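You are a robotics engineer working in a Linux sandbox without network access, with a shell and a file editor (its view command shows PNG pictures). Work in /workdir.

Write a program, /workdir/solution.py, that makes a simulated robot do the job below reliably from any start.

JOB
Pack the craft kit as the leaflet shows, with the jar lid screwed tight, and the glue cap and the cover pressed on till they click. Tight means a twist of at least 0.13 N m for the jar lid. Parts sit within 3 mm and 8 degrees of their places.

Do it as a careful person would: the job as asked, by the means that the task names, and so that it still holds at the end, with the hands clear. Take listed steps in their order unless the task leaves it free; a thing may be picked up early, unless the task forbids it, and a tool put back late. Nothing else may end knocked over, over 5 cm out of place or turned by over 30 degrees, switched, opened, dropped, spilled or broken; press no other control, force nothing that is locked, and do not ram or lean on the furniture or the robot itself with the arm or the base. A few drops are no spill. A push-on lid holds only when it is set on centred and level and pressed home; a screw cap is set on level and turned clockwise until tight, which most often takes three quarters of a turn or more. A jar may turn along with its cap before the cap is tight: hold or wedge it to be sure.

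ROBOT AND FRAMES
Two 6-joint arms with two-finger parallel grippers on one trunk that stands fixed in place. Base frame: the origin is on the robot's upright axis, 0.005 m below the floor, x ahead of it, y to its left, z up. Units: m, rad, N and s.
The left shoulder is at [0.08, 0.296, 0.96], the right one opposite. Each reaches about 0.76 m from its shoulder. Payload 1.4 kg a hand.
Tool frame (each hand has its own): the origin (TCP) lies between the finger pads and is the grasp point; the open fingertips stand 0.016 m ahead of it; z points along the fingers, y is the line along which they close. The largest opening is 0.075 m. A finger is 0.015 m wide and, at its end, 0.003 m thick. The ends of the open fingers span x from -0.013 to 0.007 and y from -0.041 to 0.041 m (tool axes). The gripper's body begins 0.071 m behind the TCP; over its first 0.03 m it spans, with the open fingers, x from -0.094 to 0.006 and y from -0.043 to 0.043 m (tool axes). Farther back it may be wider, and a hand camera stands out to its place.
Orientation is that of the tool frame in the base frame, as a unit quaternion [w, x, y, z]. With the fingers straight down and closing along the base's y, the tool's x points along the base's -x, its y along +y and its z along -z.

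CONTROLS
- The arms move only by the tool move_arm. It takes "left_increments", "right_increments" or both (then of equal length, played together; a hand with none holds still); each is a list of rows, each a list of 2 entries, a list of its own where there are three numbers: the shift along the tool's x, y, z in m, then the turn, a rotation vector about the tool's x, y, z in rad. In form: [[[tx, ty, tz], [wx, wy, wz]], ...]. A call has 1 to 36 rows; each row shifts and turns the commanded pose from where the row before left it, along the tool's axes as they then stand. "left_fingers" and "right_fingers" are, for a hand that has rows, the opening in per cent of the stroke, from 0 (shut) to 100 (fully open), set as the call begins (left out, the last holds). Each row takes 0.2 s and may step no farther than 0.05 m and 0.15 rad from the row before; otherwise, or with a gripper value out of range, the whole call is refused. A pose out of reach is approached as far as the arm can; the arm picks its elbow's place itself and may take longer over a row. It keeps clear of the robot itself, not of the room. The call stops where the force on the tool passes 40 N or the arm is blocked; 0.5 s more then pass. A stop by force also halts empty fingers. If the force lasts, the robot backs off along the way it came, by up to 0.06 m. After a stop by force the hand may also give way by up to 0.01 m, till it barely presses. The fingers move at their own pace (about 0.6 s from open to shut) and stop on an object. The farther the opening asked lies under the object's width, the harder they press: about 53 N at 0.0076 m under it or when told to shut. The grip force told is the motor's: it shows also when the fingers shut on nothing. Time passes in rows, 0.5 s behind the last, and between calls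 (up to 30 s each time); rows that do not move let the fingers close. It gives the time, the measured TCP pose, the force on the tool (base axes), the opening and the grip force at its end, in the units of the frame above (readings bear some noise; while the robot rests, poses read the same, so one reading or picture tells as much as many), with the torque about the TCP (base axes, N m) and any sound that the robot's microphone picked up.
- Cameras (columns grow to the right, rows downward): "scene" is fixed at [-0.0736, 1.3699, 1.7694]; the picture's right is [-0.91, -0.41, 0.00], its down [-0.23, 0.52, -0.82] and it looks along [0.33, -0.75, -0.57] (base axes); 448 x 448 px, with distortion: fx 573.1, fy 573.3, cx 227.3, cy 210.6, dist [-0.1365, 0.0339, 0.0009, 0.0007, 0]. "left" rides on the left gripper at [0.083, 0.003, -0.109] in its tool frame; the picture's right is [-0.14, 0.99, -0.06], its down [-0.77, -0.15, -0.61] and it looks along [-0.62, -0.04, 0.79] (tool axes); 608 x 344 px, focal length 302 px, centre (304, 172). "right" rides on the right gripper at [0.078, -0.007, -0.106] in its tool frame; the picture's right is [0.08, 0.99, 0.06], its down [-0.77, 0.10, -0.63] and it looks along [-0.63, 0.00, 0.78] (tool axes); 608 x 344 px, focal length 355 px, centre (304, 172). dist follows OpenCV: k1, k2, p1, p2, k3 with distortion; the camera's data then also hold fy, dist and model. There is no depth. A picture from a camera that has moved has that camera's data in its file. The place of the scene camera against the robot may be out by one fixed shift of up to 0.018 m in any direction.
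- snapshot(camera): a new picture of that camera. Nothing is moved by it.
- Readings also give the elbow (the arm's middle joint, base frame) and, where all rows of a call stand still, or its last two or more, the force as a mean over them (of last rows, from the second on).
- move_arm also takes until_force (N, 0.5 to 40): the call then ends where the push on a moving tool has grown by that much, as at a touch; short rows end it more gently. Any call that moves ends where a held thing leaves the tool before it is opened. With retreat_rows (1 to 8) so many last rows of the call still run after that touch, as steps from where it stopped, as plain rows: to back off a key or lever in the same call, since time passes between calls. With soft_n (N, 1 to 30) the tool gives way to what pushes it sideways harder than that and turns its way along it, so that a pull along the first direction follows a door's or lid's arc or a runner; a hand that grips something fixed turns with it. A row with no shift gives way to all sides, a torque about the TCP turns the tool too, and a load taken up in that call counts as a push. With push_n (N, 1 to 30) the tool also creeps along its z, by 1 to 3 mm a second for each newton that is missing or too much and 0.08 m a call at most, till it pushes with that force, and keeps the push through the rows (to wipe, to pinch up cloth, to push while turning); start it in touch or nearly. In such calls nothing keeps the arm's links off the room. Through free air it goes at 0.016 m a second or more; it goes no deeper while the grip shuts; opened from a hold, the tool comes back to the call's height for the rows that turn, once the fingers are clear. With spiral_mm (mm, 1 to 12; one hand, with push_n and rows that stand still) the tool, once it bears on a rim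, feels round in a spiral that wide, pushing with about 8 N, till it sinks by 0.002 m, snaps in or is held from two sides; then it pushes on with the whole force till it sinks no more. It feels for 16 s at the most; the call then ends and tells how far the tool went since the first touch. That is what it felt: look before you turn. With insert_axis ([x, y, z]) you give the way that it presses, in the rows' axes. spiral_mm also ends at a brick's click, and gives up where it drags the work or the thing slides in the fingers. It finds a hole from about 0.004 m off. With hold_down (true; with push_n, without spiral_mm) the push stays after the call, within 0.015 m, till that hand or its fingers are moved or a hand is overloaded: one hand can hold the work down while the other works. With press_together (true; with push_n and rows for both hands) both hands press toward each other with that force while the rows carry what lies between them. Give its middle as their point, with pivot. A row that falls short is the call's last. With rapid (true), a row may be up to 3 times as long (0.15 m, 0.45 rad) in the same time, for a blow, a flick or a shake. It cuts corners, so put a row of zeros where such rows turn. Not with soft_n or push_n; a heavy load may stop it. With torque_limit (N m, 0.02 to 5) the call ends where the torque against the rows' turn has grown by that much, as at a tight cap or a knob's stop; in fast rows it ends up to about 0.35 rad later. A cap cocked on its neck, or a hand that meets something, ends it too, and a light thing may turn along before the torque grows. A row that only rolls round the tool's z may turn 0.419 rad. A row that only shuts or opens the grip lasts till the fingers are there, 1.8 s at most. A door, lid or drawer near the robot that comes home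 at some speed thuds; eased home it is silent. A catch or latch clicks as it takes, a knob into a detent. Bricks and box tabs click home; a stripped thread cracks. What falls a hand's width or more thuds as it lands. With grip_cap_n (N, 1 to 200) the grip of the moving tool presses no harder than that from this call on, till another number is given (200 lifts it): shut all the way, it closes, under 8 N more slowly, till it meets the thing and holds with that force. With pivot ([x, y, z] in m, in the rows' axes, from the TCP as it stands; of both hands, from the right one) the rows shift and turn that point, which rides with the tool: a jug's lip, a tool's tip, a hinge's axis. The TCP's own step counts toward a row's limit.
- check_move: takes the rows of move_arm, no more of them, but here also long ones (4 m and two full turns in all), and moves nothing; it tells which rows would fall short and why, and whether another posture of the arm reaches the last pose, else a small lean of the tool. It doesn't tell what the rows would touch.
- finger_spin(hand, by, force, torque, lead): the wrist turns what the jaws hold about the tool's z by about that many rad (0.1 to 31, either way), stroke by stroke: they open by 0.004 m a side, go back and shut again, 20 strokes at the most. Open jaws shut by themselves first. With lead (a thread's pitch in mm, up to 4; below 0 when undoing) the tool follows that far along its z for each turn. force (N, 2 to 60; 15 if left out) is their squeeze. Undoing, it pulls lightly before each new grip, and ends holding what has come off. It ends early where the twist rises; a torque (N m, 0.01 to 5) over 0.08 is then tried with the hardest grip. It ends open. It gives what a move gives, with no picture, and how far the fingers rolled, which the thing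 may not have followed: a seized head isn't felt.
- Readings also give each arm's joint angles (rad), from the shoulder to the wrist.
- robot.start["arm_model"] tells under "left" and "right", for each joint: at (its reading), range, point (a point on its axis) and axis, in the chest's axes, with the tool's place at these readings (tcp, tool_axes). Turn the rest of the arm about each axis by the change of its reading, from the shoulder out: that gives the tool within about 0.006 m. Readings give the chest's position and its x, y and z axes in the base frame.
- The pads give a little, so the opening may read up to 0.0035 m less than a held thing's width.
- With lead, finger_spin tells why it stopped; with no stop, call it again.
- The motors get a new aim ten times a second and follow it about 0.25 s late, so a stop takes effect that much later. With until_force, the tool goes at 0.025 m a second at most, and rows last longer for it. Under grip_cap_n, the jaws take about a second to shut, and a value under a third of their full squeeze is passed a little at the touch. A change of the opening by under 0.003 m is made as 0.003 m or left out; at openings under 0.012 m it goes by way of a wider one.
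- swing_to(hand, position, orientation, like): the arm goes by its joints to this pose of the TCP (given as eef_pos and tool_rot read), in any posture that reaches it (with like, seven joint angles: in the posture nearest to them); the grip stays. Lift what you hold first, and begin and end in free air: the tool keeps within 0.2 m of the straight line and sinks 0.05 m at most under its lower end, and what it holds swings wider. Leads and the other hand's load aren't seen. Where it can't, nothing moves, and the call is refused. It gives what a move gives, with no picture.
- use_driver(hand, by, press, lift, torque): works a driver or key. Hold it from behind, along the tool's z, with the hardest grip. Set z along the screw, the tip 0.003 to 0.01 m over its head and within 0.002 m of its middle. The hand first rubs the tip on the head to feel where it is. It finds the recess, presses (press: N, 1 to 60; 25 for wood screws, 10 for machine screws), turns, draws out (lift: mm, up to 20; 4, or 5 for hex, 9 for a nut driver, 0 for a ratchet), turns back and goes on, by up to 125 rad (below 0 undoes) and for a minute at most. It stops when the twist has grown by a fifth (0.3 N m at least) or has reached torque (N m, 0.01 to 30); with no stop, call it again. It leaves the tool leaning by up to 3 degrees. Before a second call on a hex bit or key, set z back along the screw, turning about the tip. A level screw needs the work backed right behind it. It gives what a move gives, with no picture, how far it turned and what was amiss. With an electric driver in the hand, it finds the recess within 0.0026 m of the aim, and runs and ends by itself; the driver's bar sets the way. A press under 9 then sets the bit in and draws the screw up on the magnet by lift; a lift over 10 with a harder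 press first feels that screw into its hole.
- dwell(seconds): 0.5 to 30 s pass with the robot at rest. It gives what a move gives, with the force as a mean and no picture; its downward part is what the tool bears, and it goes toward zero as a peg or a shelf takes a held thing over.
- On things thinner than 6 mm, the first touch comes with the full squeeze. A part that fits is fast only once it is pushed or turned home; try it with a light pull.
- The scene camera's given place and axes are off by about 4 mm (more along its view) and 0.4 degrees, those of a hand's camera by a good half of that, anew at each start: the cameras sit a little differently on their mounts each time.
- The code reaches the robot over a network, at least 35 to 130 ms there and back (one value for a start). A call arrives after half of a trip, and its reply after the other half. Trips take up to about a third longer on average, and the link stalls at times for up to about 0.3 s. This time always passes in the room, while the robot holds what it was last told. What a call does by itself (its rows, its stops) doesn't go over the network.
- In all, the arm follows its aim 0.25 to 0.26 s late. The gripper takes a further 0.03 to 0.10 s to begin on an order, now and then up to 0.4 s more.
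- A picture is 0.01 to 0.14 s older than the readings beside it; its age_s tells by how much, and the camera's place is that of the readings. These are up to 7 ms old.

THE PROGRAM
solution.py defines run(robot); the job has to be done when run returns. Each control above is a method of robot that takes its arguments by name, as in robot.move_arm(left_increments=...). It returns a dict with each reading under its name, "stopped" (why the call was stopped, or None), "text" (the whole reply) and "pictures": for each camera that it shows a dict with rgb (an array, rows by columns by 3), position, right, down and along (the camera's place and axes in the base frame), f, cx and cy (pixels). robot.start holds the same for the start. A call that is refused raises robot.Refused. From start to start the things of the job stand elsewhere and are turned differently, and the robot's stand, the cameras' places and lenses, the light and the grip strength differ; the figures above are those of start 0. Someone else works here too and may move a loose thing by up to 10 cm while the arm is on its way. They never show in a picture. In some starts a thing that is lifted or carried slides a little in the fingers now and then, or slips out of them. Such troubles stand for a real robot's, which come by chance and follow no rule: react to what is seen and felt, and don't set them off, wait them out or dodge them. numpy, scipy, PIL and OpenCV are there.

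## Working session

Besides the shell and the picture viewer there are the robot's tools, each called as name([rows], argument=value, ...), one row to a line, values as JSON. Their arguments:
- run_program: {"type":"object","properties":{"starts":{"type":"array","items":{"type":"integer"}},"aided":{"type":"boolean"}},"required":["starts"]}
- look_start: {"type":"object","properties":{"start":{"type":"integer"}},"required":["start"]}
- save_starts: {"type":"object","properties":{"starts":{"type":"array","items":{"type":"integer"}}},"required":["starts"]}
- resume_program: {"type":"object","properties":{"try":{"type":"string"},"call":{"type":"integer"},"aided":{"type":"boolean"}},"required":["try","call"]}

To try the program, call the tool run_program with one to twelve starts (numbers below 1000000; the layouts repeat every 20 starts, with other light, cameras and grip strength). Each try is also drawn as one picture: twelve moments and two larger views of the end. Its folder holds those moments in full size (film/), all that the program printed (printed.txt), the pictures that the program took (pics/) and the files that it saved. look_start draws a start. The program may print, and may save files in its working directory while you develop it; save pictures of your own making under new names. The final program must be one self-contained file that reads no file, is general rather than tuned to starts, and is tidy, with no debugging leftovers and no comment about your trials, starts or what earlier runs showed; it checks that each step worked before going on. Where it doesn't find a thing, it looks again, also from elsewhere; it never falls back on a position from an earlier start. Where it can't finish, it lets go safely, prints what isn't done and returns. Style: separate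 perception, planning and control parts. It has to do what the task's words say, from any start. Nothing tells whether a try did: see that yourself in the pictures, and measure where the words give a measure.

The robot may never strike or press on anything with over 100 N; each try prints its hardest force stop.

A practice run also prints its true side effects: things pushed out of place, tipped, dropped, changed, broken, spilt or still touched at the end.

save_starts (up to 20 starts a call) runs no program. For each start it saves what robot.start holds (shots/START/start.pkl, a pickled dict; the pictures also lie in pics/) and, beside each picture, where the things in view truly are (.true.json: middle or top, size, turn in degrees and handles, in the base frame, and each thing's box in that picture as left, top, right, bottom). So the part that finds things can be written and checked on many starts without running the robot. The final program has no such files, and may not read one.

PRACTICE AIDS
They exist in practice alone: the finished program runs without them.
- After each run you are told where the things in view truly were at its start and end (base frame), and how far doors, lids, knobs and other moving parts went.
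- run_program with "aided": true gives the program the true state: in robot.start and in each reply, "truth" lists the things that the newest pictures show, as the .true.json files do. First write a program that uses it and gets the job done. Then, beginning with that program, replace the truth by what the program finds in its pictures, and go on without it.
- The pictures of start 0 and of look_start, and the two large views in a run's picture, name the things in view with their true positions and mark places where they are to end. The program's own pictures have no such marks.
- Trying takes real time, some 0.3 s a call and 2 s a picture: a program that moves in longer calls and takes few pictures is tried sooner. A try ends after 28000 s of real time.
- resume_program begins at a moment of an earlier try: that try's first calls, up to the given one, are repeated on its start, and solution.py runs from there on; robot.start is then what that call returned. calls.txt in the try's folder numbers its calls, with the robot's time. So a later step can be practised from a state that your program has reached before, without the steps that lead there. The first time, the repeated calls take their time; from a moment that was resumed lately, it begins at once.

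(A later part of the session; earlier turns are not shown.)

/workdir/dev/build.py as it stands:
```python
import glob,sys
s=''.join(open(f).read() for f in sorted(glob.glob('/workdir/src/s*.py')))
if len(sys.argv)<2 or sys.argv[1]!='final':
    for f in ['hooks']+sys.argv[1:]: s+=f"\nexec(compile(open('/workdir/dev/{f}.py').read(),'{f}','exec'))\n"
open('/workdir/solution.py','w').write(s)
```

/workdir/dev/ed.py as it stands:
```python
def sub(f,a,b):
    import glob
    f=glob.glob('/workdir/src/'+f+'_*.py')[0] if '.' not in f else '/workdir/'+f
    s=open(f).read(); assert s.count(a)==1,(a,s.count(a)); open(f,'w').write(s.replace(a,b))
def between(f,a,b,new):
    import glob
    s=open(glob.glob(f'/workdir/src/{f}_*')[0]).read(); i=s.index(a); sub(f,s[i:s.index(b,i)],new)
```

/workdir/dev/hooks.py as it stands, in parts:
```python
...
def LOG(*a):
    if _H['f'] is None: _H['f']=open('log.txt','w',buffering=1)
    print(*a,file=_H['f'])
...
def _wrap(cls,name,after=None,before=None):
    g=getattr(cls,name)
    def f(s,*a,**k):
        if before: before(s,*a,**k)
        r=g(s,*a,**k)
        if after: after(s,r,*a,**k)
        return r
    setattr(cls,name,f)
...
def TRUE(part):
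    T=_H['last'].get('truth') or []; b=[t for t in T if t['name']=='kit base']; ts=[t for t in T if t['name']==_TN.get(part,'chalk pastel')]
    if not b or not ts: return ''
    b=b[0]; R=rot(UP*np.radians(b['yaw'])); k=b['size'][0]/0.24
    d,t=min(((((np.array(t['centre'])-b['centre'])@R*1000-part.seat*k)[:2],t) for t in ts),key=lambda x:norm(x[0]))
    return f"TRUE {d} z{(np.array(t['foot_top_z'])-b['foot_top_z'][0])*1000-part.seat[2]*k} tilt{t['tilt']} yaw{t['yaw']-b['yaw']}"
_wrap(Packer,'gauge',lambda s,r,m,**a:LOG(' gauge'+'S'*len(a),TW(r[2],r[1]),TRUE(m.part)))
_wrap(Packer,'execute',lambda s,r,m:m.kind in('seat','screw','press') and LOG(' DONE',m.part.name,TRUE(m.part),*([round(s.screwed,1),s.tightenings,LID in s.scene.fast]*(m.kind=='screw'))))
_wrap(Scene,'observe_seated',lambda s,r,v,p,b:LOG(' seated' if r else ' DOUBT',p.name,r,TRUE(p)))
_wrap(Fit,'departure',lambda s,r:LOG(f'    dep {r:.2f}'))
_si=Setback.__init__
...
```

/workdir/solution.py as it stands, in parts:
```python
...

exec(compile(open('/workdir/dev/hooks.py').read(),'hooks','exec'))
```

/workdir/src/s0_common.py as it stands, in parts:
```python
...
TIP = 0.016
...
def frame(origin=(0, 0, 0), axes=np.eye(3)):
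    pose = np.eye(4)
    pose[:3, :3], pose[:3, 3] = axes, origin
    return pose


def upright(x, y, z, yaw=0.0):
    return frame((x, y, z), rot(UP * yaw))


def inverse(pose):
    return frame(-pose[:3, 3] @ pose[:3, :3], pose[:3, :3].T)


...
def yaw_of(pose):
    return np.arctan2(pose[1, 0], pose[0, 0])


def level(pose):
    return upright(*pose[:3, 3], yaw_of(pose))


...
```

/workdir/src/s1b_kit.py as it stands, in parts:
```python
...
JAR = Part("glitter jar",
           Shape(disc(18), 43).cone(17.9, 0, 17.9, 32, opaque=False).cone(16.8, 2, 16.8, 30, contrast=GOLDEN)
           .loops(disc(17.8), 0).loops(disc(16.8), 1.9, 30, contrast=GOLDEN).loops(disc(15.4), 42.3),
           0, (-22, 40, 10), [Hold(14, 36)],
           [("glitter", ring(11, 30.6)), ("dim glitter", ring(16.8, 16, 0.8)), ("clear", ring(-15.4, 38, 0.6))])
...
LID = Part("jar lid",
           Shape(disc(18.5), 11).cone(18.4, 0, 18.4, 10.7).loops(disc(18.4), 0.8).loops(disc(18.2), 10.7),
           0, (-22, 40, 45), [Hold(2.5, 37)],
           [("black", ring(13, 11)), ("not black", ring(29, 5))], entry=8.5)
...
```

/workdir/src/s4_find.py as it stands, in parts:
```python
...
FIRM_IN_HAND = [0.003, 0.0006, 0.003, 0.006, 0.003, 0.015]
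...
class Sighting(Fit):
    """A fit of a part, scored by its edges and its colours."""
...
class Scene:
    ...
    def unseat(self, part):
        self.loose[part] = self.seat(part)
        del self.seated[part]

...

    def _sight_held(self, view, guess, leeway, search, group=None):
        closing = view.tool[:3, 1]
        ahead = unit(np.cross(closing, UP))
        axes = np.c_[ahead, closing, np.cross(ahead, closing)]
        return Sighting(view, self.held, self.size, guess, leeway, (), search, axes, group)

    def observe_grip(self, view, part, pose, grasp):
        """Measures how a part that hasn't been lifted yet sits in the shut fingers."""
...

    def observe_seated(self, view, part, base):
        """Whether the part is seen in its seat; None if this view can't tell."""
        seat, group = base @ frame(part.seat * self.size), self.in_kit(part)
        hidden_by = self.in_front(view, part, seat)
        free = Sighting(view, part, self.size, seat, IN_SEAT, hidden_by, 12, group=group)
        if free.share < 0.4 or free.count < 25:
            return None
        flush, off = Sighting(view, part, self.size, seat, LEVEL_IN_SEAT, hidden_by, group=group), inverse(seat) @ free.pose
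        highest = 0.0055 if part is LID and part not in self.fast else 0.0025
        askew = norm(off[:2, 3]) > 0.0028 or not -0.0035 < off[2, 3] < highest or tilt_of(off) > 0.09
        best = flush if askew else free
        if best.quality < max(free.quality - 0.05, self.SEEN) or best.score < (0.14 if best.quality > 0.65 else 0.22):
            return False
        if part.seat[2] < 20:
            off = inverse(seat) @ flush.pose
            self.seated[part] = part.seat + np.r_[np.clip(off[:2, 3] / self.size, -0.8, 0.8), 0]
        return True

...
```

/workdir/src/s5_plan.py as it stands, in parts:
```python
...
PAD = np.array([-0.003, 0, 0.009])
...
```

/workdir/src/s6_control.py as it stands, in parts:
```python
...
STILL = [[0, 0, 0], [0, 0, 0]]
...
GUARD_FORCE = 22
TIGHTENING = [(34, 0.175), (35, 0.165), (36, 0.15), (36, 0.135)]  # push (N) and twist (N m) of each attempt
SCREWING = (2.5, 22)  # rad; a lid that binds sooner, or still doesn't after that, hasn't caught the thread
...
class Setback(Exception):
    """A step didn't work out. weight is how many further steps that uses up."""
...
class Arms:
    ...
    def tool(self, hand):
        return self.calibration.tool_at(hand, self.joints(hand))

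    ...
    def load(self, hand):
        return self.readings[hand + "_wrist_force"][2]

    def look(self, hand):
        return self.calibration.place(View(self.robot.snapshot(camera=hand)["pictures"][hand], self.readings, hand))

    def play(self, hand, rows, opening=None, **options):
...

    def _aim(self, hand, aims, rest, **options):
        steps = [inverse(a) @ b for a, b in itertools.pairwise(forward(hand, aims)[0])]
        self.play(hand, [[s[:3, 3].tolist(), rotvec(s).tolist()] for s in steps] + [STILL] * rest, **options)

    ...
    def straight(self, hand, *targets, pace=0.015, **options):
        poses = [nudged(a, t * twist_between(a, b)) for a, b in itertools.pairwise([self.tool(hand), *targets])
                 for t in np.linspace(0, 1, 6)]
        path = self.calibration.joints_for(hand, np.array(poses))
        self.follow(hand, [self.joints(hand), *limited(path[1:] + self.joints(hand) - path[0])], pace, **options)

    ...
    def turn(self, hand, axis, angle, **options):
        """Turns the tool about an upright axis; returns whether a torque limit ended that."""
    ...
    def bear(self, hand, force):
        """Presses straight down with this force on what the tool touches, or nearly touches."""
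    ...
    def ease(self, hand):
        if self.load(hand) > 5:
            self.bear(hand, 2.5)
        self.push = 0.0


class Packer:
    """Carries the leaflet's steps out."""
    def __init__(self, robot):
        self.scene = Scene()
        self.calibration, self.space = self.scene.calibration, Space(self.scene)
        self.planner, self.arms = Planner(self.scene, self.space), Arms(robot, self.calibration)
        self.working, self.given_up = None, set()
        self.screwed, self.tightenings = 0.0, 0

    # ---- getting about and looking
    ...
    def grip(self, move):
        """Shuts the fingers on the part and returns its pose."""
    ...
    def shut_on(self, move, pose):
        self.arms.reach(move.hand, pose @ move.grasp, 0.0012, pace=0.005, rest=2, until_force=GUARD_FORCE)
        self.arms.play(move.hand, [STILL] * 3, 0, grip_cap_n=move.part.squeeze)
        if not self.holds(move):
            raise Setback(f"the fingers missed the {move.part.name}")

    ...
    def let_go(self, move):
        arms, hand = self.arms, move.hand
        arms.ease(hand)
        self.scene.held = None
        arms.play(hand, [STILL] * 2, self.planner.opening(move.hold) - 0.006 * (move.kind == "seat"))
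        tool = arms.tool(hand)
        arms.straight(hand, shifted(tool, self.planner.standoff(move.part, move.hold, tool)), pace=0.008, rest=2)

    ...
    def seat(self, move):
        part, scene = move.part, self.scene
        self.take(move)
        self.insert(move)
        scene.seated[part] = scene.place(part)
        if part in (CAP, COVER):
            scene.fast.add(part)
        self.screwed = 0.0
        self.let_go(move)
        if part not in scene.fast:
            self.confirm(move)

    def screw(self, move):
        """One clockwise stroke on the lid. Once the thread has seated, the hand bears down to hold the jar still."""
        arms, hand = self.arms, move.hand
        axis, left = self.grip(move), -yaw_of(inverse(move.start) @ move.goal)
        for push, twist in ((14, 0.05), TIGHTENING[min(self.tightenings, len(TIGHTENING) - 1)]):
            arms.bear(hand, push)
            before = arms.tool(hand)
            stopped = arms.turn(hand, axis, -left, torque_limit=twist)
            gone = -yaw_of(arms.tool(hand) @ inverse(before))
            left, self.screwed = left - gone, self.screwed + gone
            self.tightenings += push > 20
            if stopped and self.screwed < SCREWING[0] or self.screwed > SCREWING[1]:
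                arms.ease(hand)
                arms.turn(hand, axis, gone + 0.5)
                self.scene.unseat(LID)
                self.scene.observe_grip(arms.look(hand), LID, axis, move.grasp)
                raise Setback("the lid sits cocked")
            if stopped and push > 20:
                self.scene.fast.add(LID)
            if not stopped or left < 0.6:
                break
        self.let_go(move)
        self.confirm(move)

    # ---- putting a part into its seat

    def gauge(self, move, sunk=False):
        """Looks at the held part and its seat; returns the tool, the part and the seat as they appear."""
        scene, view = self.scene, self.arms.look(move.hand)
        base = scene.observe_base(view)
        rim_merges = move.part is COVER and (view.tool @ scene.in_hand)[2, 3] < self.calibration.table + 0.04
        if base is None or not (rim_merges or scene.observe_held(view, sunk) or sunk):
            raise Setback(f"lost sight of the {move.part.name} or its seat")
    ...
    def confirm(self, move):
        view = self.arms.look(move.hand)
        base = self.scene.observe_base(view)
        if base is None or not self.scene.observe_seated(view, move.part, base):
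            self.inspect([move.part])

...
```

```bash
cd /workdir/runs && grep -hE "torque_limit': 0.1" 024*/log.txt 025*/log.txt | sed -E 's/ +/ /g' | cut -c1-150; grep -hE "torque_limit': 0.05\} *$" 024*/log.txt 025*/log.txt | sed -E 's/.*Mz ([-0-9.]+).*/\1/' | tr '\n' ' '; echo; grep -hE "torque_limit': 0.05\} stopped" 024*/log.txt 025*/log.txt | sed -E 's/.*Mz ([-0-9.]+).*/\1/' | tr '\n' ' '; ls 025_start110 | grep -vE "^v[0-9]|^state"; tail -5 025_start110/calls.txt
```

```text
 !#535 move l n16 t906.2 [416.5 59. 801.6] F [-1.5 0.4 13.1] Mz -0.03 o 0.0342 {'torque_limit': 0.175} stopped in row 4 (left hand): the torque grew b
 !#507 move r n23 t821.9 [ 479.4 -262.5 786.1] F [ 1.9 1. 13.4] Mz -0.03 o 0.0342 {'torque_limit': 0.175} stopped in row 6 (right hand): the torque gr
 #545 move l n15 t766.3 [380.9 28.2 777.2] F [-2.6 -2.2 24.7] Mz 0.08 o 0.0343 {'torque_limit': 0.175} 
 !#598 move l n17 t869.7 [378.3 27.7 788.6] F [-0.1 -1.1 12.6] Mz -0.01 o 0.035 {'torque_limit': 0.165} stopped in row 6 (left hand): the torque grew 
 #475 move l n21 t746.0 [431.8 84.1 789.3] F [-1.6 -4.7 29.6] Mz 0.07 o 0.0357 {'torque_limit': 0.175} 
 !#503 move l n21 t790.5 [435.4 80.4 798.5] F [ 5.6 -1.6 15.1] Mz -0.07 o 0.0355 {'torque_limit': 0.165} stopped in row 3 (left hand): the torque grew
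 #486 move l n12 t803.6 [404.7 71.1 791.8] F [ 0.8 -2. 29.8] Mz 0.09 o 0.035 {'torque_limit': 0.175} 
 !#513 move l n23 t845.8 [405.4 64.3 800.2] F [ 4.8 -1.6 14.5] Mz -0.06 o 0.0353 {'torque_limit': 0.165} stopped in row 3 (left hand): the torque grew
 !#626 move l n16 t906.9 [399.7 -4.6 785.7] F [-2.6 1.8 11.3] Mz -0.08 o 0.0337 {'torque_limit': 0.175} stopped in row 6 (left hand): the torque grew 
 !#465 move r n19 t707.0 [429. -72. 784.4] F [ 4.6 4.1 11.2] Mz -0.04 o 0.0347 {'torque_limit': 0.175} stopped in row 7 (right hand): the torque grew 
 !#440 move r n13 t699.8 [438. -57.2 793.1] F [ 4. 2.4 14.1] Mz 0.01 o 0.0358 {'torque_limit': 0.175} stopped in row 4 (right hand): the torque grew b
 !#559 move l n13 t889.8 [420.9 79.5 788.3] F [-2.5 0.3 13. ] Mz 0.0 o 0.0352 {'torque_limit': 0.175} stopped in row 13 (left hand): the torque grew b
 !#536 move r n16 t863.6 [412.3 -48. 796.8] F [ 1.9 0.8 13.1] Mz -0.03 o 0.0348 {'torque_limit': 0.175} stopped in row 4 (right hand): the torque grew
0.02 0.02 0.07 0.06 0.03 0.04 0.05 0.06 0.07 0.06 0.01 0.04 0.03 0.06 0.03 0.01 0.02 0.09 0.04 0.03 0.04 0.06 0.05 0.05 0.03 0.03 0.03 0.01 0.07 0.03 0.08 0.03 
-0.07 -0.03 -0.05 -0.01 -0.03 0.03 -0.03 -0.04 -0.09 0.0 -0.03 -0.05 0.01 0.01 -0.06 calls.txt
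film
film.png
fits.pkl
follow.pkl
log.txt
pics
printed.txt
solution.py
573 917.6 s move_arm
574 919.2 s move_arm
575 922.1 s move_arm
576 924.5 s move_arm
577 927.4 s move_arm
```

```bash
cd /workdir/dev && cat x_lid.py x_res.py; for r in 019 020 021; do echo == $r; grep -vE "^    (fit|dep)| pic " ../runs/${r}_start106/log.txt | grep -vE "^  #" | cut -c1-150 | tail -32; done
```

```text
_PUSH=[(10,0.04),(20,0.09),(28,0.13),(35,0.16)]
def _f(self,move):
    arms, hand = self.arms, move.hand
    axis = self.grip(move); F,T=_PUSH.pop(0); R=[]; miss=0
    for k in range(8):
        arms.bear(hand, F); arms.play(hand,[STILL]*8); F0=arms.load(hand); M0=arms.twist(hand)
        j=arms.joints(hand)[5]; st=None
        try: arms.straight(hand, *(axis @ upright(0, 0, 0, -angle) @ inverse(axis) @ arms.tool(hand) for angle in (0.2, 0.4,.55)), swing=0.1, rest=0,torque_limit=T)
        except Setback as e: st='STOP'
        arms.look(hand); y=[float(TRUE(p).split('yaw')[1]) for p in(LID,JAR)]
        LOG(' gauge',F,round(T,3),'start',F0,M0,'turned',round(arms.joints(hand)[5]-j,2),arms.twist(hand),arms.readings[hand+'_wrist_force'],(y[0]-y[1])%360,st)
        if not st: break
        T+=0.012
    self.let_go(move); self.confirm(move)
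    if not _PUSH:
        for sg,T in ((-1,.02),(1,.02),(-1,.035),(1,.035),(-1,.06),(1,.06)):
            st=None
            try: arms.straight(hand, arms.tool(hand)@upright(0,0,0,sg*.5), swing=0.1, rest=0,torque_limit=T)
            except Setback: st='STOP'
            LOG(' gauge free',sg,T,arms.twist(hand),st)
        raise SystemError
Packer.screw=_f
def MAIN(P):
    import glob
    run_,call=open('/workdir/dev/resume.txt').read().split()
    restore(P,pickle.load(open(glob.glob(f'/workdir/runs/{run_}*')[0]+f'/state_{call}.pkl','rb'))); _H['n']=int(call)
    P.begin=lambda:None; P.pack()
== 019
 gauge 18 [ 4  7  6  6  5 10  8  9] [18 17 18 18 18 17 18 19] [195 195 194 193 193 193 193 193] [  7.3  17.9 193.2]
 seated jar lid True TRUE [ 0.8 -0.9] z[ 1.1 11.1] tilt0 yaw212.0
 DONE jar lid TRUE [ 0.8 -0.9] z[ 1.1 11.1] tilt0 yaw212.0
MOVE @576 jar lid screw right lean0 w37 cost-2.0 [407.  -43.2] [407.  -43.2] cpu2
 gauge 26 [ 1 11  8  6  9 10 12  9] [22 24 26 24 24 25 26 25] [190 189 188 189 188 188 188 188] [  9.   25.  188.2]
 seated jar lid True TRUE [-0.4 -0.5] z[ 1.1 11.1] tilt0 yaw101.0
 DONE jar lid TRUE [-0.4 -0.5] z[ 1.1 11.1] tilt0 yaw101.0
MOVE @610 jar lid screw right lean0 w37 cost-2.0 [401.8 -44.4] [401.8 -44.4] cpu3
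 gauge 33 [ 6  7 15 13  9 12  8  9] [32 29 29 38 32 33 33 35] [185 185 185 183 183 183 183 182] [ 11.   33.4 183.2]
 seated jar lid True TRUE [ 0.1 -0.3] z[ 1.1 11.1] tilt0 yaw-13.0
 DONE jar lid TRUE [ 0.1 -0.3] z[ 1.1 11.1] tilt0 yaw-13.0
MOVE @657 jar lid screw right lean0 w37 cost-2.0 [384.8 -32.3] [384.8 -32.3] cpu5
 gauge 33 [21 14 19 21 19 20 25 26] [29 31 28 30 31 34 34 33] [181 181 181 181 181 181 180 181] [ 21.7  31.7 180.8]
 seated jar lid True TRUE [-1. -1.] z[ 1.1 11.1] tilt0 yaw232.0
CRASH Traceback (most recent call last):
  File "hooks", line 74, in run
  File "x_res", line 5, in MAIN
  File "solution.py", line 1849, in pack
    self.step(undone[0])
    ~~~~~~~~~^^^^^^^^^^^
  File "solution.py", line 1841, in step
    self.execute(move)
    ~~~~~~~~~~~~^^^^^^
  File "hooks", line 26, in f
  File "hooks", line 26, in f
  File "solution.py", line 1801, in execute
    getattr(self, move.kind)(move)
    ~~~~~~~~~~~~~~~~~~~~~~~~^^^^^^
  File "x_lid", line 13, in _f
SystemError

END ['jar lid', 'cover'] cpu7
== 020
MOVE @638 jar lid screw right lean0 w37 cost-2.0 [387.7 -32. ] [387.7 -32. ] cpu4
  !#649 move r n10 t951.4 [394.2 -27.1 808. ] F [2.3 2.5 4.7] Mz -0.07 o 0.0333 {'torque_limit': 0.12} stopped in row 4 (right hand): the torque grew 
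SETBACK stopped in row 4 (right hand): the torque grew by the amount asked; the commanded pose is now the measured one
 gauge 20 0.12 turned 0.13 -0.07 [2.3, 2.5, 4.7] 183.0 stopped in row 4 (right hand): the torque grew by the amount asked; the commanded pose is now t
 seated jar lid True TRUE [ 0.5 -0.1] z[ 1.1 11.1] tilt0 yaw40.0
 DONE jar lid TRUE [ 0.5 -0.1] z[ 1.1 11.1] tilt0 yaw40.0
MOVE @653 jar lid screw right lean0 w37 cost-2.0 [387.8 -31.2] [387.8 -31.2] cpu6
 gauge 20 0.18 turned 0.72 0.15 [3.5, 2.4, 18.3] 183.0 None
 gauge 20 0.18 turned 0.73 0.12 [3.4, 1.2, 19.1] 184.0 None
 seated jar lid True TRUE [ 0.5 -0.1] z[ 1.1 11.1] tilt0 yaw-50.0
 gauge free -1 -0.05
 gauge free 1 0.07
 gauge free 1 0.0
 gauge free -1 -0.05
CRASH Traceback (most recent call last):
  File "hooks", line 74, in run
  File "x_res", line 5, in MAIN
  File "solution.py", line 1849, in pack
    self.step(undone[0])
    ~~~~~~~~~^^^^^^^^^^^
  File "solution.py", line 1841, in step
    self.execute(move)
    ~~~~~~~~~~~~^^^^^^
  File "hooks", line 26, in f
  File "hooks", line 26, in f
  File "solution.py", line 1801, in execute
    getattr(self, move.kind)(move)
    ~~~~~~~~~~~~~~~~~~~~~~~~^^^^^^
  File "x_lid", line 17, in _f
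SystemError

END ['jar lid', 'cover'] cpu7
== 021
  !#656 move r n8 t955.6 [409.3 -44.  799.5] F [ 1.8  3.1 17.1] Mz 0.0 o 0.0333 {'torque_limit': 0.18400000000000002} stopped in row 3 (right hand): t
SETBACK stopped in row 3 (right hand): the torque grew by the amount asked; the commanded pose is now the measured one
 gauge 35 0.184 start 35.0 0.05 turned 0.03 0.0 [1.8, 3.1, 17.1] 183.0 STOP
  !#665 move r n8 t969.5 [409.7 -46.8 798.7] F [ 2.   3.3 16.1] Mz -0.01 o 0.0336 {'torque_limit': 0.19600000000000004} stopped in row 4 (right hand):
SETBACK stopped in row 4 (right hand): the torque grew by the amount asked; the commanded pose is now the measured one
 gauge 35 0.196 start 33.9 0.05 turned 0.15 -0.01 [2.0, 3.3, 16.1] 183.0 STOP
 gauge 35 0.208 start 35.2 -0.02 turned 0.48 0.19 [0.2, 0.9, 33.1] 183.0 None
 seated jar lid True TRUE [0.4 0.1] z[ 1.1 11.1] tilt0 yaw170.0
 gauge free -1 0.02 -0.01 None
 gauge free 1 0.02 0.02 None
 gauge free -1 0.035 -0.03 None
 gauge free 1 0.035 0.06 None
 gauge free -1 0.06 0.03 None
 gauge free 1 0.06 0.0 None
CRASH Traceback (most recent call last):
  File "hooks", line 74, in run
  File "x_res", line 5, in MAIN
  File "solution.py", line 1849, in pack
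    self.step(undone[0])
    ~~~~~~~~~^^^^^^^^^^^
  File "solution.py", line 1841, in step
    self.execute(move)
    ~~~~~~~~~~~~^^^^^^
  File "hooks", line 26, in f
  File "hooks", line 26, in f
  File "solution.py", line 1801, in execute
    getattr(self, move.kind)(move)
    ~~~~~~~~~~~~~~~~~~~~~~~~^^^^^^
  File "x_lid", line 21, in _f
SystemError

END ['jar lid', 'cover'] cpu6
```

```bash
cd /workdir/dev && grep -E "MOVE.*screw" ../runs/025_start110/log.txt; cat > x_thr.py <<'EOF'
_N=[0]
def _rel(self,hand):
    self.arms.look(hand); y=[float(TRUE(p).split('yaw')[1]) for p in(LID,JAR)]; return (y[0]-y[1])%360,y[1]%360
_screw=Packer.screw
def _f(self,move):
    arms, hand = self.arms, move.hand; _N[0]+=1
    if _N[0]<=3:
        axis = self.grip(move); F=(33,3,33)[_N[0]-1]; T=0.02
        for k in range(6):
            arms.bear(hand, F); F0=arms.load(hand); b=arms.tool(hand)
            st=arms.turn(hand,axis,-0.35,torque_limit=T); g=-yaw_of(arms.tool(hand)@inverse(b)); self.screwed+=g
            LOG(' gauge thread',F0,T,st,round(g,2),arms.readings[hand+'_moment'][2],_rel(self,hand)); T+=0.015*st
        self.let_go(move); self.confirm(move); return
    _screw(self,move)
    if LID in self.scene.fast:
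        LOG(' gauge tight',_rel(self,hand))
        axis = self.grip(move)
        for k in range(2):
            arms.bear(hand, 34); st=arms.turn(hand,axis,-0.5); LOG(' gauge slip',arms.load(hand),arms.readings[hand+'_moment'][2],_rel(self,hand))
        T=0.06
        for k in range(10):
            arms.play(hand,[STILL]*2,0.05) if k==0 else None
            if k==0: arms.ease(hand); self.let_go(move); axis=self.grip(move._replace(start=move.goal))
            arms.bear(hand, 34); F0=arms.load(hand); b=arms.tool(hand); st=False
            try: arms.straight(hand, *(axis @ upright(0, 0, 0, a) @ inverse(axis) @ arms.tool(hand) for a in (0.1,0.2)), swing=0.012, torque_limit=T)
            except Setback: st=True
            LOG(' gauge undo',F0,round(T,3),st,round(yaw_of(arms.tool(hand)@inverse(b)),2),arms.readings[hand+'_moment'][2],_rel(self,hand)); T+=0.02
            if not st: break
        raise SystemError
Packer.screw=_f
EOF
```

```text
MOVE @454 jar lid screw right lean0 w37 cost-2.0 [410.3 -50.7] [410.3 -50.7] cpu89
MOVE @470 jar lid screw right lean0 w37 cost-2.0 [410.3 -50.5] [410.3 -50.5] cpu90
MOVE @487 jar lid screw right lean0 w37 cost-2.0 [409.9 -50.6] [409.9 -50.6] cpu91
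MOVE @504 jar lid screw right lean0 w37 cost-2.0 [409.6 -50.6] [409.6 -50.6] cpu92
MOVE @518 jar lid screw right lean0 w37 cost-2.0 [409.4 -50.7] [409.4 -50.7] cpu93
```

```bash
cd /workdir/dev && echo "025_start110 454" > resume.txt && python build.py x_res x_thr
```

```text
(no output)
```

resume_program(try="025_start110", call=454, aided=true)

```text
start 110: the program ran to its end; ended at 1184 s after 307 calls; force stops 0; side effects: ck base is still touched; ck jar is still touched; picture: runs/026_start110/film.png
truly, at the start (base frame, m): kit base middle [0.517, -0.05, 0.762], turned -91.0 degrees; chalk pastel middle [0.369, -0.134, 0.75], turned 132.0 degrees; chalk pastel middle [0.333, -0.265, 0.75], turned -46.0 degrees; chalk pastel middle [0.486, 0.182, 0.75], turned 173.0 degrees; chalk pastel middle [0.635, -0.148, 0.75], turned -28.0 degrees; glue bottle middle [0.386, -0.432, 0.772], turned 36.0 degrees; glitter jar middle [0.646, -0.056, 0.763], turned -103.0 degrees; yarn spool middle [0.406, 0.261, 0.763], turned -49.0 degrees; sticker roll middle [0.357, -0.062, 0.752], turned 43.0 degrees; stamp block middle [0.417, 0.079, 0.756], turned 46.0 degrees; bottle cap middle [0.431, -0.273, 0.752], turned 143.0 degrees; jar lid middle [0.343, 0.035, 0.748], turned 124.0 degrees; kit cover middle [0.623, -0.411, 0.792], turned -122.0 degrees
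truly, at the end (base frame, m): kit base middle [0.362, -0.079, 0.762], turned -90.0 degrees; chalk pastel middle [0.337, 0.01, 0.759], turned 90.0 degrees; chalk pastel middle [0.337, -0.022, 0.759], turned -90.0 degrees; chalk pastel middle [0.337, -0.053, 0.759], turned 89.0 degrees; chalk pastel middle [0.338, -0.084, 0.759], turned -90.0 degrees; glue bottle middle [0.401, 0.003, 0.781], turned 67.0 degrees; glitter jar middle [0.401, -0.058, 0.773], turned 90.0 degrees; yarn spool middle [0.401, -0.118, 0.779], turned -68.0 degrees; sticker roll middle [0.362, -0.159, 0.769], turned -64.0 degrees; stamp block middle [0.324, -0.121, 0.765], turned 0.0 degrees; bottle cap middle [0.401, 0.003, 0.806], turned 138.0 degrees; jar lid middle [0.401, -0.058, 0.792], turned 71.0 degrees; kit cover middle [0.623, -0.411, 0.792], turned -122.0 degrees; leaflet middle [0.817, -0.001, 0.874], turned -89.0 degrees; venus ball middle [0.453, 0.546, 0.768], turned -85.0 degrees
MAIN
  File "solution.py", line 1948, in pack
    self.step(undone[0])
    ~~~~~~~~~^^^^^^^^^^^
  File "solution.py", line 1940, in step
    self.execute(move)
    ~~~~~~~~~~~~^^^^^^
  File "hooks", line 26, in f
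  File "hooks", line 26, in f
  File "solution.py", line 1899, in execute
    getattr(self, move.kind)(move)
    ~~~~~~~~~~~~~~~~~~~~~~~~^^^^^^
  File "x_thr", line 29, in _f
SystemError
```

```bash
cd /workdir/dev && ./lg 026 . "gauge|DONE|SETB|MOVE"
```

```text
MOVE @454 jar lid screw right lean0 w37 cost-2.0 [410.3 -50.7] [410.3 -50.7] cpu1
 gauge thread 33.3 0.02 False 0.34 0.02 (129.0, 338.0)
 gauge thread 32.6 0.02 False 0.35 0.06 (110.0, 337.0)
 gauge thread 33.9 0.02 False 0.35 0.04 (91.0, 336.0)
 gauge thread 31.9 0.02 False 0.35 0.05 (72.0, 335.0)
 gauge thread 32.9 0.02 False 0.35 0.01 (53.0, 334.0)
 gauge thread 34.6 0.02 True 0.28 -0.03 (37.0, 334.0)
 DONE jar lid TRUE [ 0.6 -0. ] z[ 3.5 13.5] tilt0 yaw12.0 2.0 0 False
MOVE @488 jar lid screw right lean0 w37 cost-2.0 [410.3 -50.4] [410.3 -50.4] cpu2
 gauge thread 1.7 0.02 False 0.34 0.06 (36.0, 317.0)
 gauge thread 2.1 0.02 False 0.35 0.06 (34.0, 299.0)
 gauge thread 2.1 0.02 False 0.35 0.01 (23.0, 290.0)
 gauge thread 1.6 0.02 False 0.35 0.02 (17.0, 276.0)
 gauge thread 1.9 0.02 False 0.35 0.05 (0.0, 272.0)
 gauge thread 4.3 0.02 False 0.35 0.04 (346.0, 267.0)
 DONE jar lid TRUE [ 0.6 -1. ] z[ 2.5 13.5] tilt0 yaw252.0 4.1 0 False
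MOVE @514 jar lid screw right lean0 w37 cost-2.0 [409.7 -50.1] [409.7 -50.1] cpu4
 gauge thread 30.5 0.02 True 0.01 -0.06 (344.0, 267.0)
 gauge thread 33.5 0.035 True 0.25 -0.05 (329.0, 268.0)
 gauge thread 28.7 0.05 True -0.0 -0.01 (334.0, 268.0)
 gauge thread 31.8 0.065 True -0.0 -0.04 (334.0, 267.0)
 gauge thread 31.1 0.08 True -0.0 -0.02 (334.0, 267.0)
 gauge thread 33.4 0.095 True 0.0 0.01 (334.0, 267.0)
 DONE jar lid TRUE [ 0.6 -1. ] z[ 2.5 13.5] tilt0 yaw241.0 4.4 0 False
MOVE @581 jar lid screw right lean0 w37 cost-2.0 [409.  -50.4] [409.  -50.4] cpu5
 DONE jar lid TRUE [ 1.6 -0. ] z[ 1.5 12.5] tilt0 yaw121.0 6.5 0 False
MOVE @597 jar lid screw right lean0 w37 cost-2.0 [408.2 -51.1] [408.2 -51.1] cpu6
 DONE jar lid TRUE [ 0.6 -0. ] z[ 0.5 11.5] tilt0 yaw2.0 8.6 0 False
MOVE @611 jar lid screw right lean0 w37 cost-2.0 [407.7 -51.5] [407.7 -51.5] cpu8
 DONE jar lid TRUE [ 0.6 -0. ] z[-0.5 10.5] tilt0 yaw243.0 10.6 0 False
MOVE @626 jar lid screw right lean0 w37 cost-2.0 [407.2 -51.8] [407.2 -51.8] cpu9
 gauge tight (356.0, 219.0)
 gauge slip 29.9 0.19 (345.0, 203.0)
 gauge slip 31.0 0.16 (341.0, 178.0)
 gauge undo 28.5 0.06 True -0.0 0.05 (340.0, 177.0)
 gauge undo 28.5 0.08 True -0.0 -0.01 (341.0, 181.0)
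 gauge undo 35.3 0.1 True -0.0 0.05 (341.0, 180.0)
 gauge undo 32.9 0.12 True 0.0 0.02 (340.0, 181.0)
 gauge undo 35.1 0.14 True -0.0 -0.01 (340.0, 181.0)
 gauge undo 34.3 0.16 True -0.0 -0.02 (341.0, 181.0)
 gauge undo 32.8 0.18 True -0.0 0.02 (340.0, 181.0)
 gauge undo 33.7 0.2 True -0.0 0.02 (341.0, 181.0)
 gauge undo 35.0 0.22 True 0.0 0.06 (341.0, 181.0)
 gauge undo 33.4 0.24 True 0.0 0.04 (341.0, 180.0)
```

```bash
cd /workdir/dev && grep -E "torque_limit|gauge|MOVE" ../runs/026_start110/log.txt | sed -E 's/ +/ /g; s/\(right hand\).*//' | cut -c1-140 | sed -n '26,64p'; sed -n '/MOVE @626/,/gauge tight/p' ../runs/026_start110/log.txt | grep -E "^  !?#" | grep -v pic | sed -E 's/ +/ /g' | cut -c1-130
```

```text
 gauge thread 4.3 0.02 False 0.35 0.04 (346.0, 267.0)
MOVE @514 jar lid screw right lean0 w37 cost-2.0 [409.7 -50.1] [409.7 -50.1] cpu4
 !#531 move r n7 t824.9 [414.3 -46.6 800.7] F [ 2.3 3.5 14. ] Mz -0.06 o 0.0348 {'torque_limit': 0.02} stopped in row 2 
 gauge thread 30.5 0.02 True 0.01 -0.06 (344.0, 267.0)
 !#539 move r n7 t837.2 [414.2 -47.4 799.8] F [ 2.5 4.5 15.1] Mz -0.05 o 0.0348 {'torque_limit': 0.035} stopped in row 6 
 gauge thread 33.5 0.035 True 0.25 -0.05 (329.0, 268.0)
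 !#549 move r n7 t851.6 [412.3 -49.6 783.5] F [4.2 4.2 7.8] Mz -0.01 o 0.0338 {'torque_limit': 0.05} stopped in row 2 
 gauge thread 28.7 0.05 True -0.0 -0.01 (334.0, 268.0)
 !#559 move r n7 t865.6 [411. -49.9 774.9] F [ 1.3 0.9 15.2] Mz -0.04 o 0.0336 {'torque_limit': 0.065} stopped in row 2 
 gauge thread 31.8 0.065 True -0.0 -0.04 (334.0, 267.0)
 !#566 move r n7 t874.8 [411.1 -50.5 775. ] F [ 4.1 2.8 14.6] Mz -0.02 o 0.0336 {'torque_limit': 0.08} stopped in row 3 
 gauge thread 31.1 0.08 True -0.0 -0.02 (334.0, 267.0)
 !#575 move r n7 t887.2 [410.2 -51.4 775. ] F [ 2.8 3. 14.8] Mz 0.01 o 0.0336 {'torque_limit': 0.095} stopped in row 3 
 gauge thread 33.4 0.095 True 0.0 0.01 (334.0, 267.0)
MOVE @581 jar lid screw right lean0 w37 cost-2.0 [409. -50.4] [409. -50.4] cpu5
 #590 move r n24 t914.8 [409.2 -50.3 805.8] F [3.4 2.5 8.4] Mz 0.08 o 0.0348 {'torque_limit': 0.05} 
MOVE @597 jar lid screw right lean0 w37 cost-2.0 [408.2 -51.1] [408.2 -51.1] cpu6
 #607 move r n24 t950.8 [407.9 -50.3 802.2] F [ 2.4 2.4 10.6] Mz 0.03 o 0.0348 {'torque_limit': 0.05} 
MOVE @611 jar lid screw right lean0 w37 cost-2.0 [407.7 -51.5] [407.7 -51.5] cpu8
 #622 move r n24 t982.7 [406.8 -49.5 804.4] F [ 3.5 0.2 14.4] Mz 0.05 o 0.0348 {'torque_limit': 0.05} 
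MOVE @626 jar lid screw right lean0 w37 cost-2.0 [407.2 -51.8] [407.2 -51.8] cpu9
 !#635 move r n24 t1003.5 [410. -49.9 806.4] F [3.4 3.1 3.4] Mz -0.01 o 0.035 {'torque_limit': 0.05} stopped in row 4 
 !#644 move r n23 t1019.1 [407.4 -50.7 784.5] F [3.1 2.8 6.6] Mz 0.04 o 0.0343 {'torque_limit': 0.175} stopped in row 5 
 gauge tight (356.0, 219.0)
 gauge slip 29.9 0.19 (345.0, 203.0)
 gauge slip 31.0 0.16 (341.0, 178.0)
 !#690 move r n20 t1084.8 [403.6 -50.6 797.1] F [ 0.5 -0.3 12.6] Mz 0.05 o 0.0348 {'torque_limit': 0.06} stopped in row 4 
 gauge undo 28.5 0.06 True -0.0 0.05 (340.0, 177.0)
 !#700 move r n20 t1099.6 [402. -51.3 778.3] F [1.2 0.4 8. ] Mz -0.01 o 0.0336 {'torque_limit': 0.08} stopped in row 4 
 gauge undo 28.5 0.08 True -0.0 -0.01 (341.0, 181.0)
 !#710 move r n20 t1113.8 [400.6 -51.3 774.6] F [ 2.6 -0.3 16.5] Mz 0.05 o 0.0336 {'torque_limit': 0.1} stopped in row 4 
 gauge undo 35.3 0.1 True -0.0 0.05 (341.0, 180.0)
 !#717 move r n20 t1123.5 [400.2 -51.1 774.6] F [ 0.9 -1.5 14.3] Mz 0.02 o 0.0336 {'torque_limit': 0.12000000000000001} stopped in row 5 
 gauge undo 32.9 0.12 True 0.0 0.02 (340.0, 181.0)
 !#725 move r n20 t1134.8 [399.5 -51.2 774.4] F [ 2.2 -0.5 15.1] Mz -0.01 o 0.0336 {'torque_limit': 0.14} stopped in row 5 
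 gauge undo 35.1 0.14 True -0.0 -0.01 (340.0, 181.0)
 !#732 move r n20 t1144.8 [399. -51. 774.8] F [ 2.7 -0.5 13.9] Mz -0.02 o 0.0336 {'torque_limit': 0.16} stopped in row 5 
 gauge undo 34.3 0.16 True -0.0 -0.02 (341.0, 181.0)
 !#739 move r n20 t1154.5 [398.3 -51.5 774.7] F [ 4.4 1. 15.2] Mz 0.02 o 0.0336 {'torque_limit': 0.18} stopped in row 5 
 #627 move r n21 t992.8 [414.1 -47.7 830.2] F [-0.1 0.2 1.5] Mz -0.01 o 0.0506 
 #629 move r n2 t994.2 [409.2 -50.6 820.8] F [ 4. 3.3 -0.9] Mz 0.04 o 0.0506 
 #631 move r n7 t996.7 [410.3 -48. 808.7] F [-0.4 0.7 1.7] Mz 0.01 o 0.0506 {'until_force': 22} 
 #632 move r n3 t998.5 [410.1 -48.4 807. ] F [-1.1 -1.4 -0.4] Mz 0.01 o 0.0348 {'grip_cap_n': 25} 
 #633 move r n5 t1000.1 [409.6 -47.8 806.1] F [-2.4 -1.5 4.2] Mz 0.0 o 0.0348 
 #634 move r n5 t1001.7 [409.4 -48.1 805.1] F [ 2.6 2. 12.2] Mz 0.0 o 0.0348 
 !#635 move r n24 t1003.5 [410. -49.9 806.4] F [3.4 3.1 3.4] Mz -0.01 o 0.035 {'torque_limit': 0.05} stopped in row 4 (right hand)
 #636 move r n5 t1005.1 [409.7 -49.7 805.3] F [-2.3 -1.6 6.6] Mz 0.02 o 0.035 
 #637 move r n5 t1006.7 [408.8 -49.1 804.2] F [ 2.4 3.3 13.9] Mz 0.05 o 0.035 
 #638 move r n5 t1008.3 [409.3 -50. 803.4] F [-0.6 0.7 19.5] Mz 0.02 o 0.035 
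 #639 move r n5 t1009.9 [408.4 -50.8 801.2] F [ 1.8 1.7 23.9] Mz 0.02 o 0.035 
 #640 move r n5 t1011.5 [407.4 -51.5 797.8] F [ 1.4 1.7 23. ] Mz 0.02 o 0.035 
 #641 move r n5 t1013.1 [407.9 -49.6 789.4] F [ 0.4 -0.7 15.8] Mz 0.03 o 0.0348 
 #642 move r n5 t1014.7 [406.9 -49.5 783.8] F [ 3. 2.4 15.9] Mz -0.02 o 0.0343 
 #643 move r n5 t1016.3 [406.3 -48.9 782.6] F [ 2.7 -0.3 20.6] Mz -0.01 o 0.0343 
 !#644 move r n23 t1019.1 [407.4 -50.7 784.5] F [3.1 2.8 6.6] Mz 0.04 o 0.0343 {'torque_limit': 0.175} stopped in row 5 (right han
 #645 move r n5 t1020.7 [407.6 -50.9 785. ] F [-1.2 0.6 3. ] Mz 0.02 o 0.0343 
 #646 move r n2 t1021.9 [407.4 -50.8 785.4] F [3.7 2.8 3.6] Mz -0.02 o 0.0511 
 #647 move r n7 t1023.9 [406.6 -52.2 805.2] F [ 2.2 1. -1.1] Mz 0.01 o 0.0511 
```

```bash
cd /workdir/dev && python - <<'EOF'
from ed import *
sub('s6',"TIGHTENING = [(34, 0.175), (35, 0.165), (36, 0.15), (36, 0.135)]  # push (N) and twist (N m) of each attempt","HARDEST_GRIP = 200\nTIGHTENING = [(33, 0.17), (35, 0.16), (36, 0.15), (36, 0.138)]  # push (N) and twist (N m), as the jar keeps slipping")
between('s6',"    def screw(self, move):","    # ---- putting a part",'''    def screw(self, move):
        """One clockwise stroke on the lid. Once that binds, the hand bears down to hold the jar still and tries it twice."""
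        arms, hand = self.arms, move.hand
        axis, left = self.grip(move), -yaw_of(inverse(move.start) @ move.goal)
        arms.squeeze(hand, HARDEST_GRIP)
        hard, tight = TIGHTENING[int(np.clip((self.screwed - 9) / 2, 0, len(TIGHTENING) - 1))]
        for push, twist in ((14, 0.05), (hard, tight), (hard, TIGHTENING[-1][1])):
            arms.bear(hand, push)
            before = arms.tool(hand)
            stopped = left > 0.4 and arms.turn(hand, axis, -left, torque_limit=twist)
            gone = -yaw_of(arms.tool(hand) @ inverse(before))
            left, self.screwed = left - gone, self.screwed + gone
            if not stopped:
                break
        arms.ease(hand)
        if stopped and self.screwed < SCREWING[0] or self.screwed > SCREWING[1]:
            arms.turn(hand, axis, min(self.screwed + 0.5, 2))
            self.scene.unseat(LID)
            self.scene.observe_grip(arms.look(hand), LID, axis, move.grasp)
            raise Setback("the lid sits cocked")
        if stopped and self.scene.fingertips_over(arms.look(hand), LID) > -0.001:
            self.scene.fast.add(LID)
        self.let_go(move)
        self.confirm(move)

''')
sub('s6',"        self.screwed, self.tightenings = 0.0, 0\n","        self.screwed = 0.0\n")
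sub('s6',"        self.arms.play(move.hand, [STILL] * 3, 0, grip_cap_n=move.part.squeeze)\n","        self.arms.squeeze(move.hand, move.part.squeeze)\n")
sub('s6',"    def _aim(self, hand","    def squeeze(self, hand, force):\n        self.play(hand, [STILL] * 3, 0, grip_cap_n=force)\n\n    def _aim(self, hand")
sub('dev/hooks.py','s.tightenings,','')
sub('s4','''    def _sight_held(self, view, guess, leeway, search, group=None):''','''    def _sight_held(self, view, guess, leeway, search, group=None, part=None):''')
sub('s4','Sighting(view, self.held, self.size, guess, leeway, (), search, axes, group)','Sighting(view, part or self.held, self.size, guess, leeway, (), search, axes, group)')
sub('s4','''    def observe_seated(self''','''    def fingertips_over(self, view, part):
        """How far over the foot of the upright part between them the fingertips are."""
        guesses = [level(view.tool @ frame((PAD[0], 0, TIP + height))) for height in np.arange(-0.024, 0.007, 0.006)]
        best = max((self._sight_held(view, guess, FIRM_IN_HAND, 8, part=part) for guess in guesses),
                   key=lambda s: s.quality * s.count / (s.count + 15))
        return (inverse(view.tool) @ best.pose)[2, 3] - TIP

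    def observe_seated(self''')
sub('dev/hooks.py',"_wrap(Fit,'departure'","_wrap(Scene,'fingertips_over',lambda s,r,*a:LOG(f' gauge tips {r*1000:.1f}'))\n_wrap(Fit,'departure'")
EOF
cat > x_thr.py <<'EOF'
def _rel(self,hand):
    v=self.arms.look(hand); self.scene.fingertips_over(v,LID); y=[float(TRUE(p).split('yaw')[1]) for p in(LID,JAR)]; return (y[0]-y[1])%360,y[1]%360,self.arms.readings[hand+'_gripper_force']
_screw=Packer.screw
def _f(self,move):
    arms, hand = self.arms, move.hand
    _screw(self,move)
    if LID in self.scene.fast:
        axis = self.grip(move); arms.squeeze(hand,200)
        LOG(' gauge tight',_rel(self,hand))
        for k in range(4):
            arms.bear(hand, 34); st=arms.turn(hand,axis,-0.45); LOG(' gauge slip',arms.load(hand),arms.readings[hand+'_moment'][2],_rel(self,hand))
        self.let_go(move)
        raise SystemError
Packer.screw=_f
EOF
python build.py x_res x_thr; sed -n '1,/MOVE @488/p' ../runs/026_start110/log.txt | grep -E "^  !?#" | grep -v pic | sed -E 's/ +/ /g' | cut -c1-100 | sed -n 3,16p
```

```text
 #458 move r n2 t709.9 [418. -46.3 822.1] F [0.9 0.4 1.1] Mz 0.0 o 0.0506 
 #460 move r n7 t712.2 [416.2 -48.8 807.2] F [-3.9 -2. 1.1] Mz 0.04 o 0.0506 {'until_force': 22} 
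 #461 move r n3 t713.5 [417. -47.7 807.1] F [-3. -2.4 1.3] Mz 0.01 o 0.0506 {'until_force': 22} 
 #462 move r n3 t715.4 [417.3 -48.4 807.5] F [0.9 0.9 1.3] Mz -0.02 o 0.0348 {'grip_cap_n': 25} 
 #463 move r n5 t717.0 [416.5 -47.8 806.4] F [-0.9 -0.9 6.9] Mz -0.01 o 0.0348 
 #464 move r n5 t718.7 [416.9 -48.3 805.3] F [ 2.9 1.9 13.6] Mz 0.02 o 0.0348 
 #465 move r n5 t720.3 [416.3 -48.6 804.1] F [-0.6 -0.2 19.1] Mz -0.05 o 0.0348 
 #466 move r n5 t721.9 [415. -49.8 802.7] F [-0.7 0.9 22.2] Mz 0.03 o 0.0348 
 #467 move r n5 t723.5 [413.9 -50.1 799.9] F [ 1.1 0.9 25.4] Mz -0.01 o 0.0348 
 #468 move r n5 t725.1 [413.5 -50.3 797.3] F [ 1. 0.2 28.8] Mz 0.01 o 0.0346 
 #469 move r n5 t726.7 [413. -51.5 794.8] F [ 0.8 1.6 27.3] Mz 0.02 o 0.0346 
 #470 move r n5 t728.3 [412. -51.9 792.8] F [-0.5 0.7 33.3] Mz -0.02 o 0.0346 
 #471 move r n7 t731.9 [410. -50.8 792.6] F [ 1.7 0.9 32.6] Mz 0.02 o 0.0346 {'torque_limit': 0.02} 
 #473 move r n7 t734.8 [408.1 -49.8 792.4] F [ 2.2 0.5 33.9] Mz 0.06 o 0.0346 {'torque_limit': 0.02}
```

resume_program(try="025_start110", call=454, aided=true)

```text
start 110: the program ran to its end; ended at 937 s after 132 calls; force stops 0; side effects: the hand isn't clear of ck jar; picture: runs/027_start110/film.png
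truly, at the start (base frame, m): kit base middle [0.517, -0.05, 0.762], turned -91.0 degrees; chalk pastel middle [0.369, -0.134, 0.75], turned 132.0 degrees; chalk pastel middle [0.333, -0.265, 0.75], turned -46.0 degrees; chalk pastel middle [0.486, 0.182, 0.75], turned 173.0 degrees; chalk pastel middle [0.635, -0.148, 0.75], turned -28.0 degrees; glue bottle middle [0.386, -0.432, 0.772], turned 36.0 degrees; glitter jar middle [0.646, -0.056, 0.763], turned -103.0 degrees; yarn spool middle [0.406, 0.261, 0.763], turned -49.0 degrees; sticker roll middle [0.357, -0.062, 0.752], turned 43.0 degrees; stamp block middle [0.417, 0.079, 0.756], turned 46.0 degrees; bottle cap middle [0.431, -0.273, 0.752], turned 143.0 degrees; jar lid middle [0.343, 0.035, 0.748], turned 124.0 degrees; kit cover middle [0.623, -0.411, 0.792], turned -122.0 degrees
truly, at the end (base frame, m): kit base middle [0.37, -0.066, 0.762], turned -91.0 degrees; chalk pastel middle [0.346, 0.022, 0.76], turned 89.0 degrees; chalk pastel middle [0.345, -0.01, 0.76], turned -91.0 degrees; chalk pastel middle [0.345, -0.041, 0.76], turned 89.0 degrees; chalk pastel middle [0.346, -0.072, 0.76], turned -91.0 degrees; glue bottle middle [0.409, 0.015, 0.781], turned 67.0 degrees; glitter jar middle [0.408, -0.045, 0.773], turned 130.0 degrees; yarn spool middle [0.409, -0.106, 0.779], turned -68.0 degrees; sticker roll middle [0.369, -0.147, 0.769], turned -64.0 degrees; stamp block middle [0.332, -0.109, 0.765], turned -1.0 degrees; bottle cap middle [0.409, 0.015, 0.806], turned 137.0 degrees; jar lid middle [0.408, -0.045, 0.792], turned 108.0 degrees; kit cover middle [0.623, -0.411, 0.792], turned -122.0 degrees; leaflet middle [0.817, -0.001, 0.874], turned -89.0 degrees; venus ball middle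 [0.453, 0.546, 0.768], turned -85.0 degrees
MAIN
  File "solution.py", line 1960, in pack
    self.step(undone[0])
    ~~~~~~~~~^^^^^^^^^^^
  File "solution.py", line 1952, in step
    self.execute(move)
    ~~~~~~~~~~~~^^^^^^
  File "hooks", line 26, in f
  File "hooks", line 26, in f
  File "solution.py", line 1911, in execute
    getattr(self, move.kind)(move)
    ~~~~~~~~~~~~~~~~~~~~~~~~^^^^^^
  File "x_thr", line 13, in _f
SystemError
```

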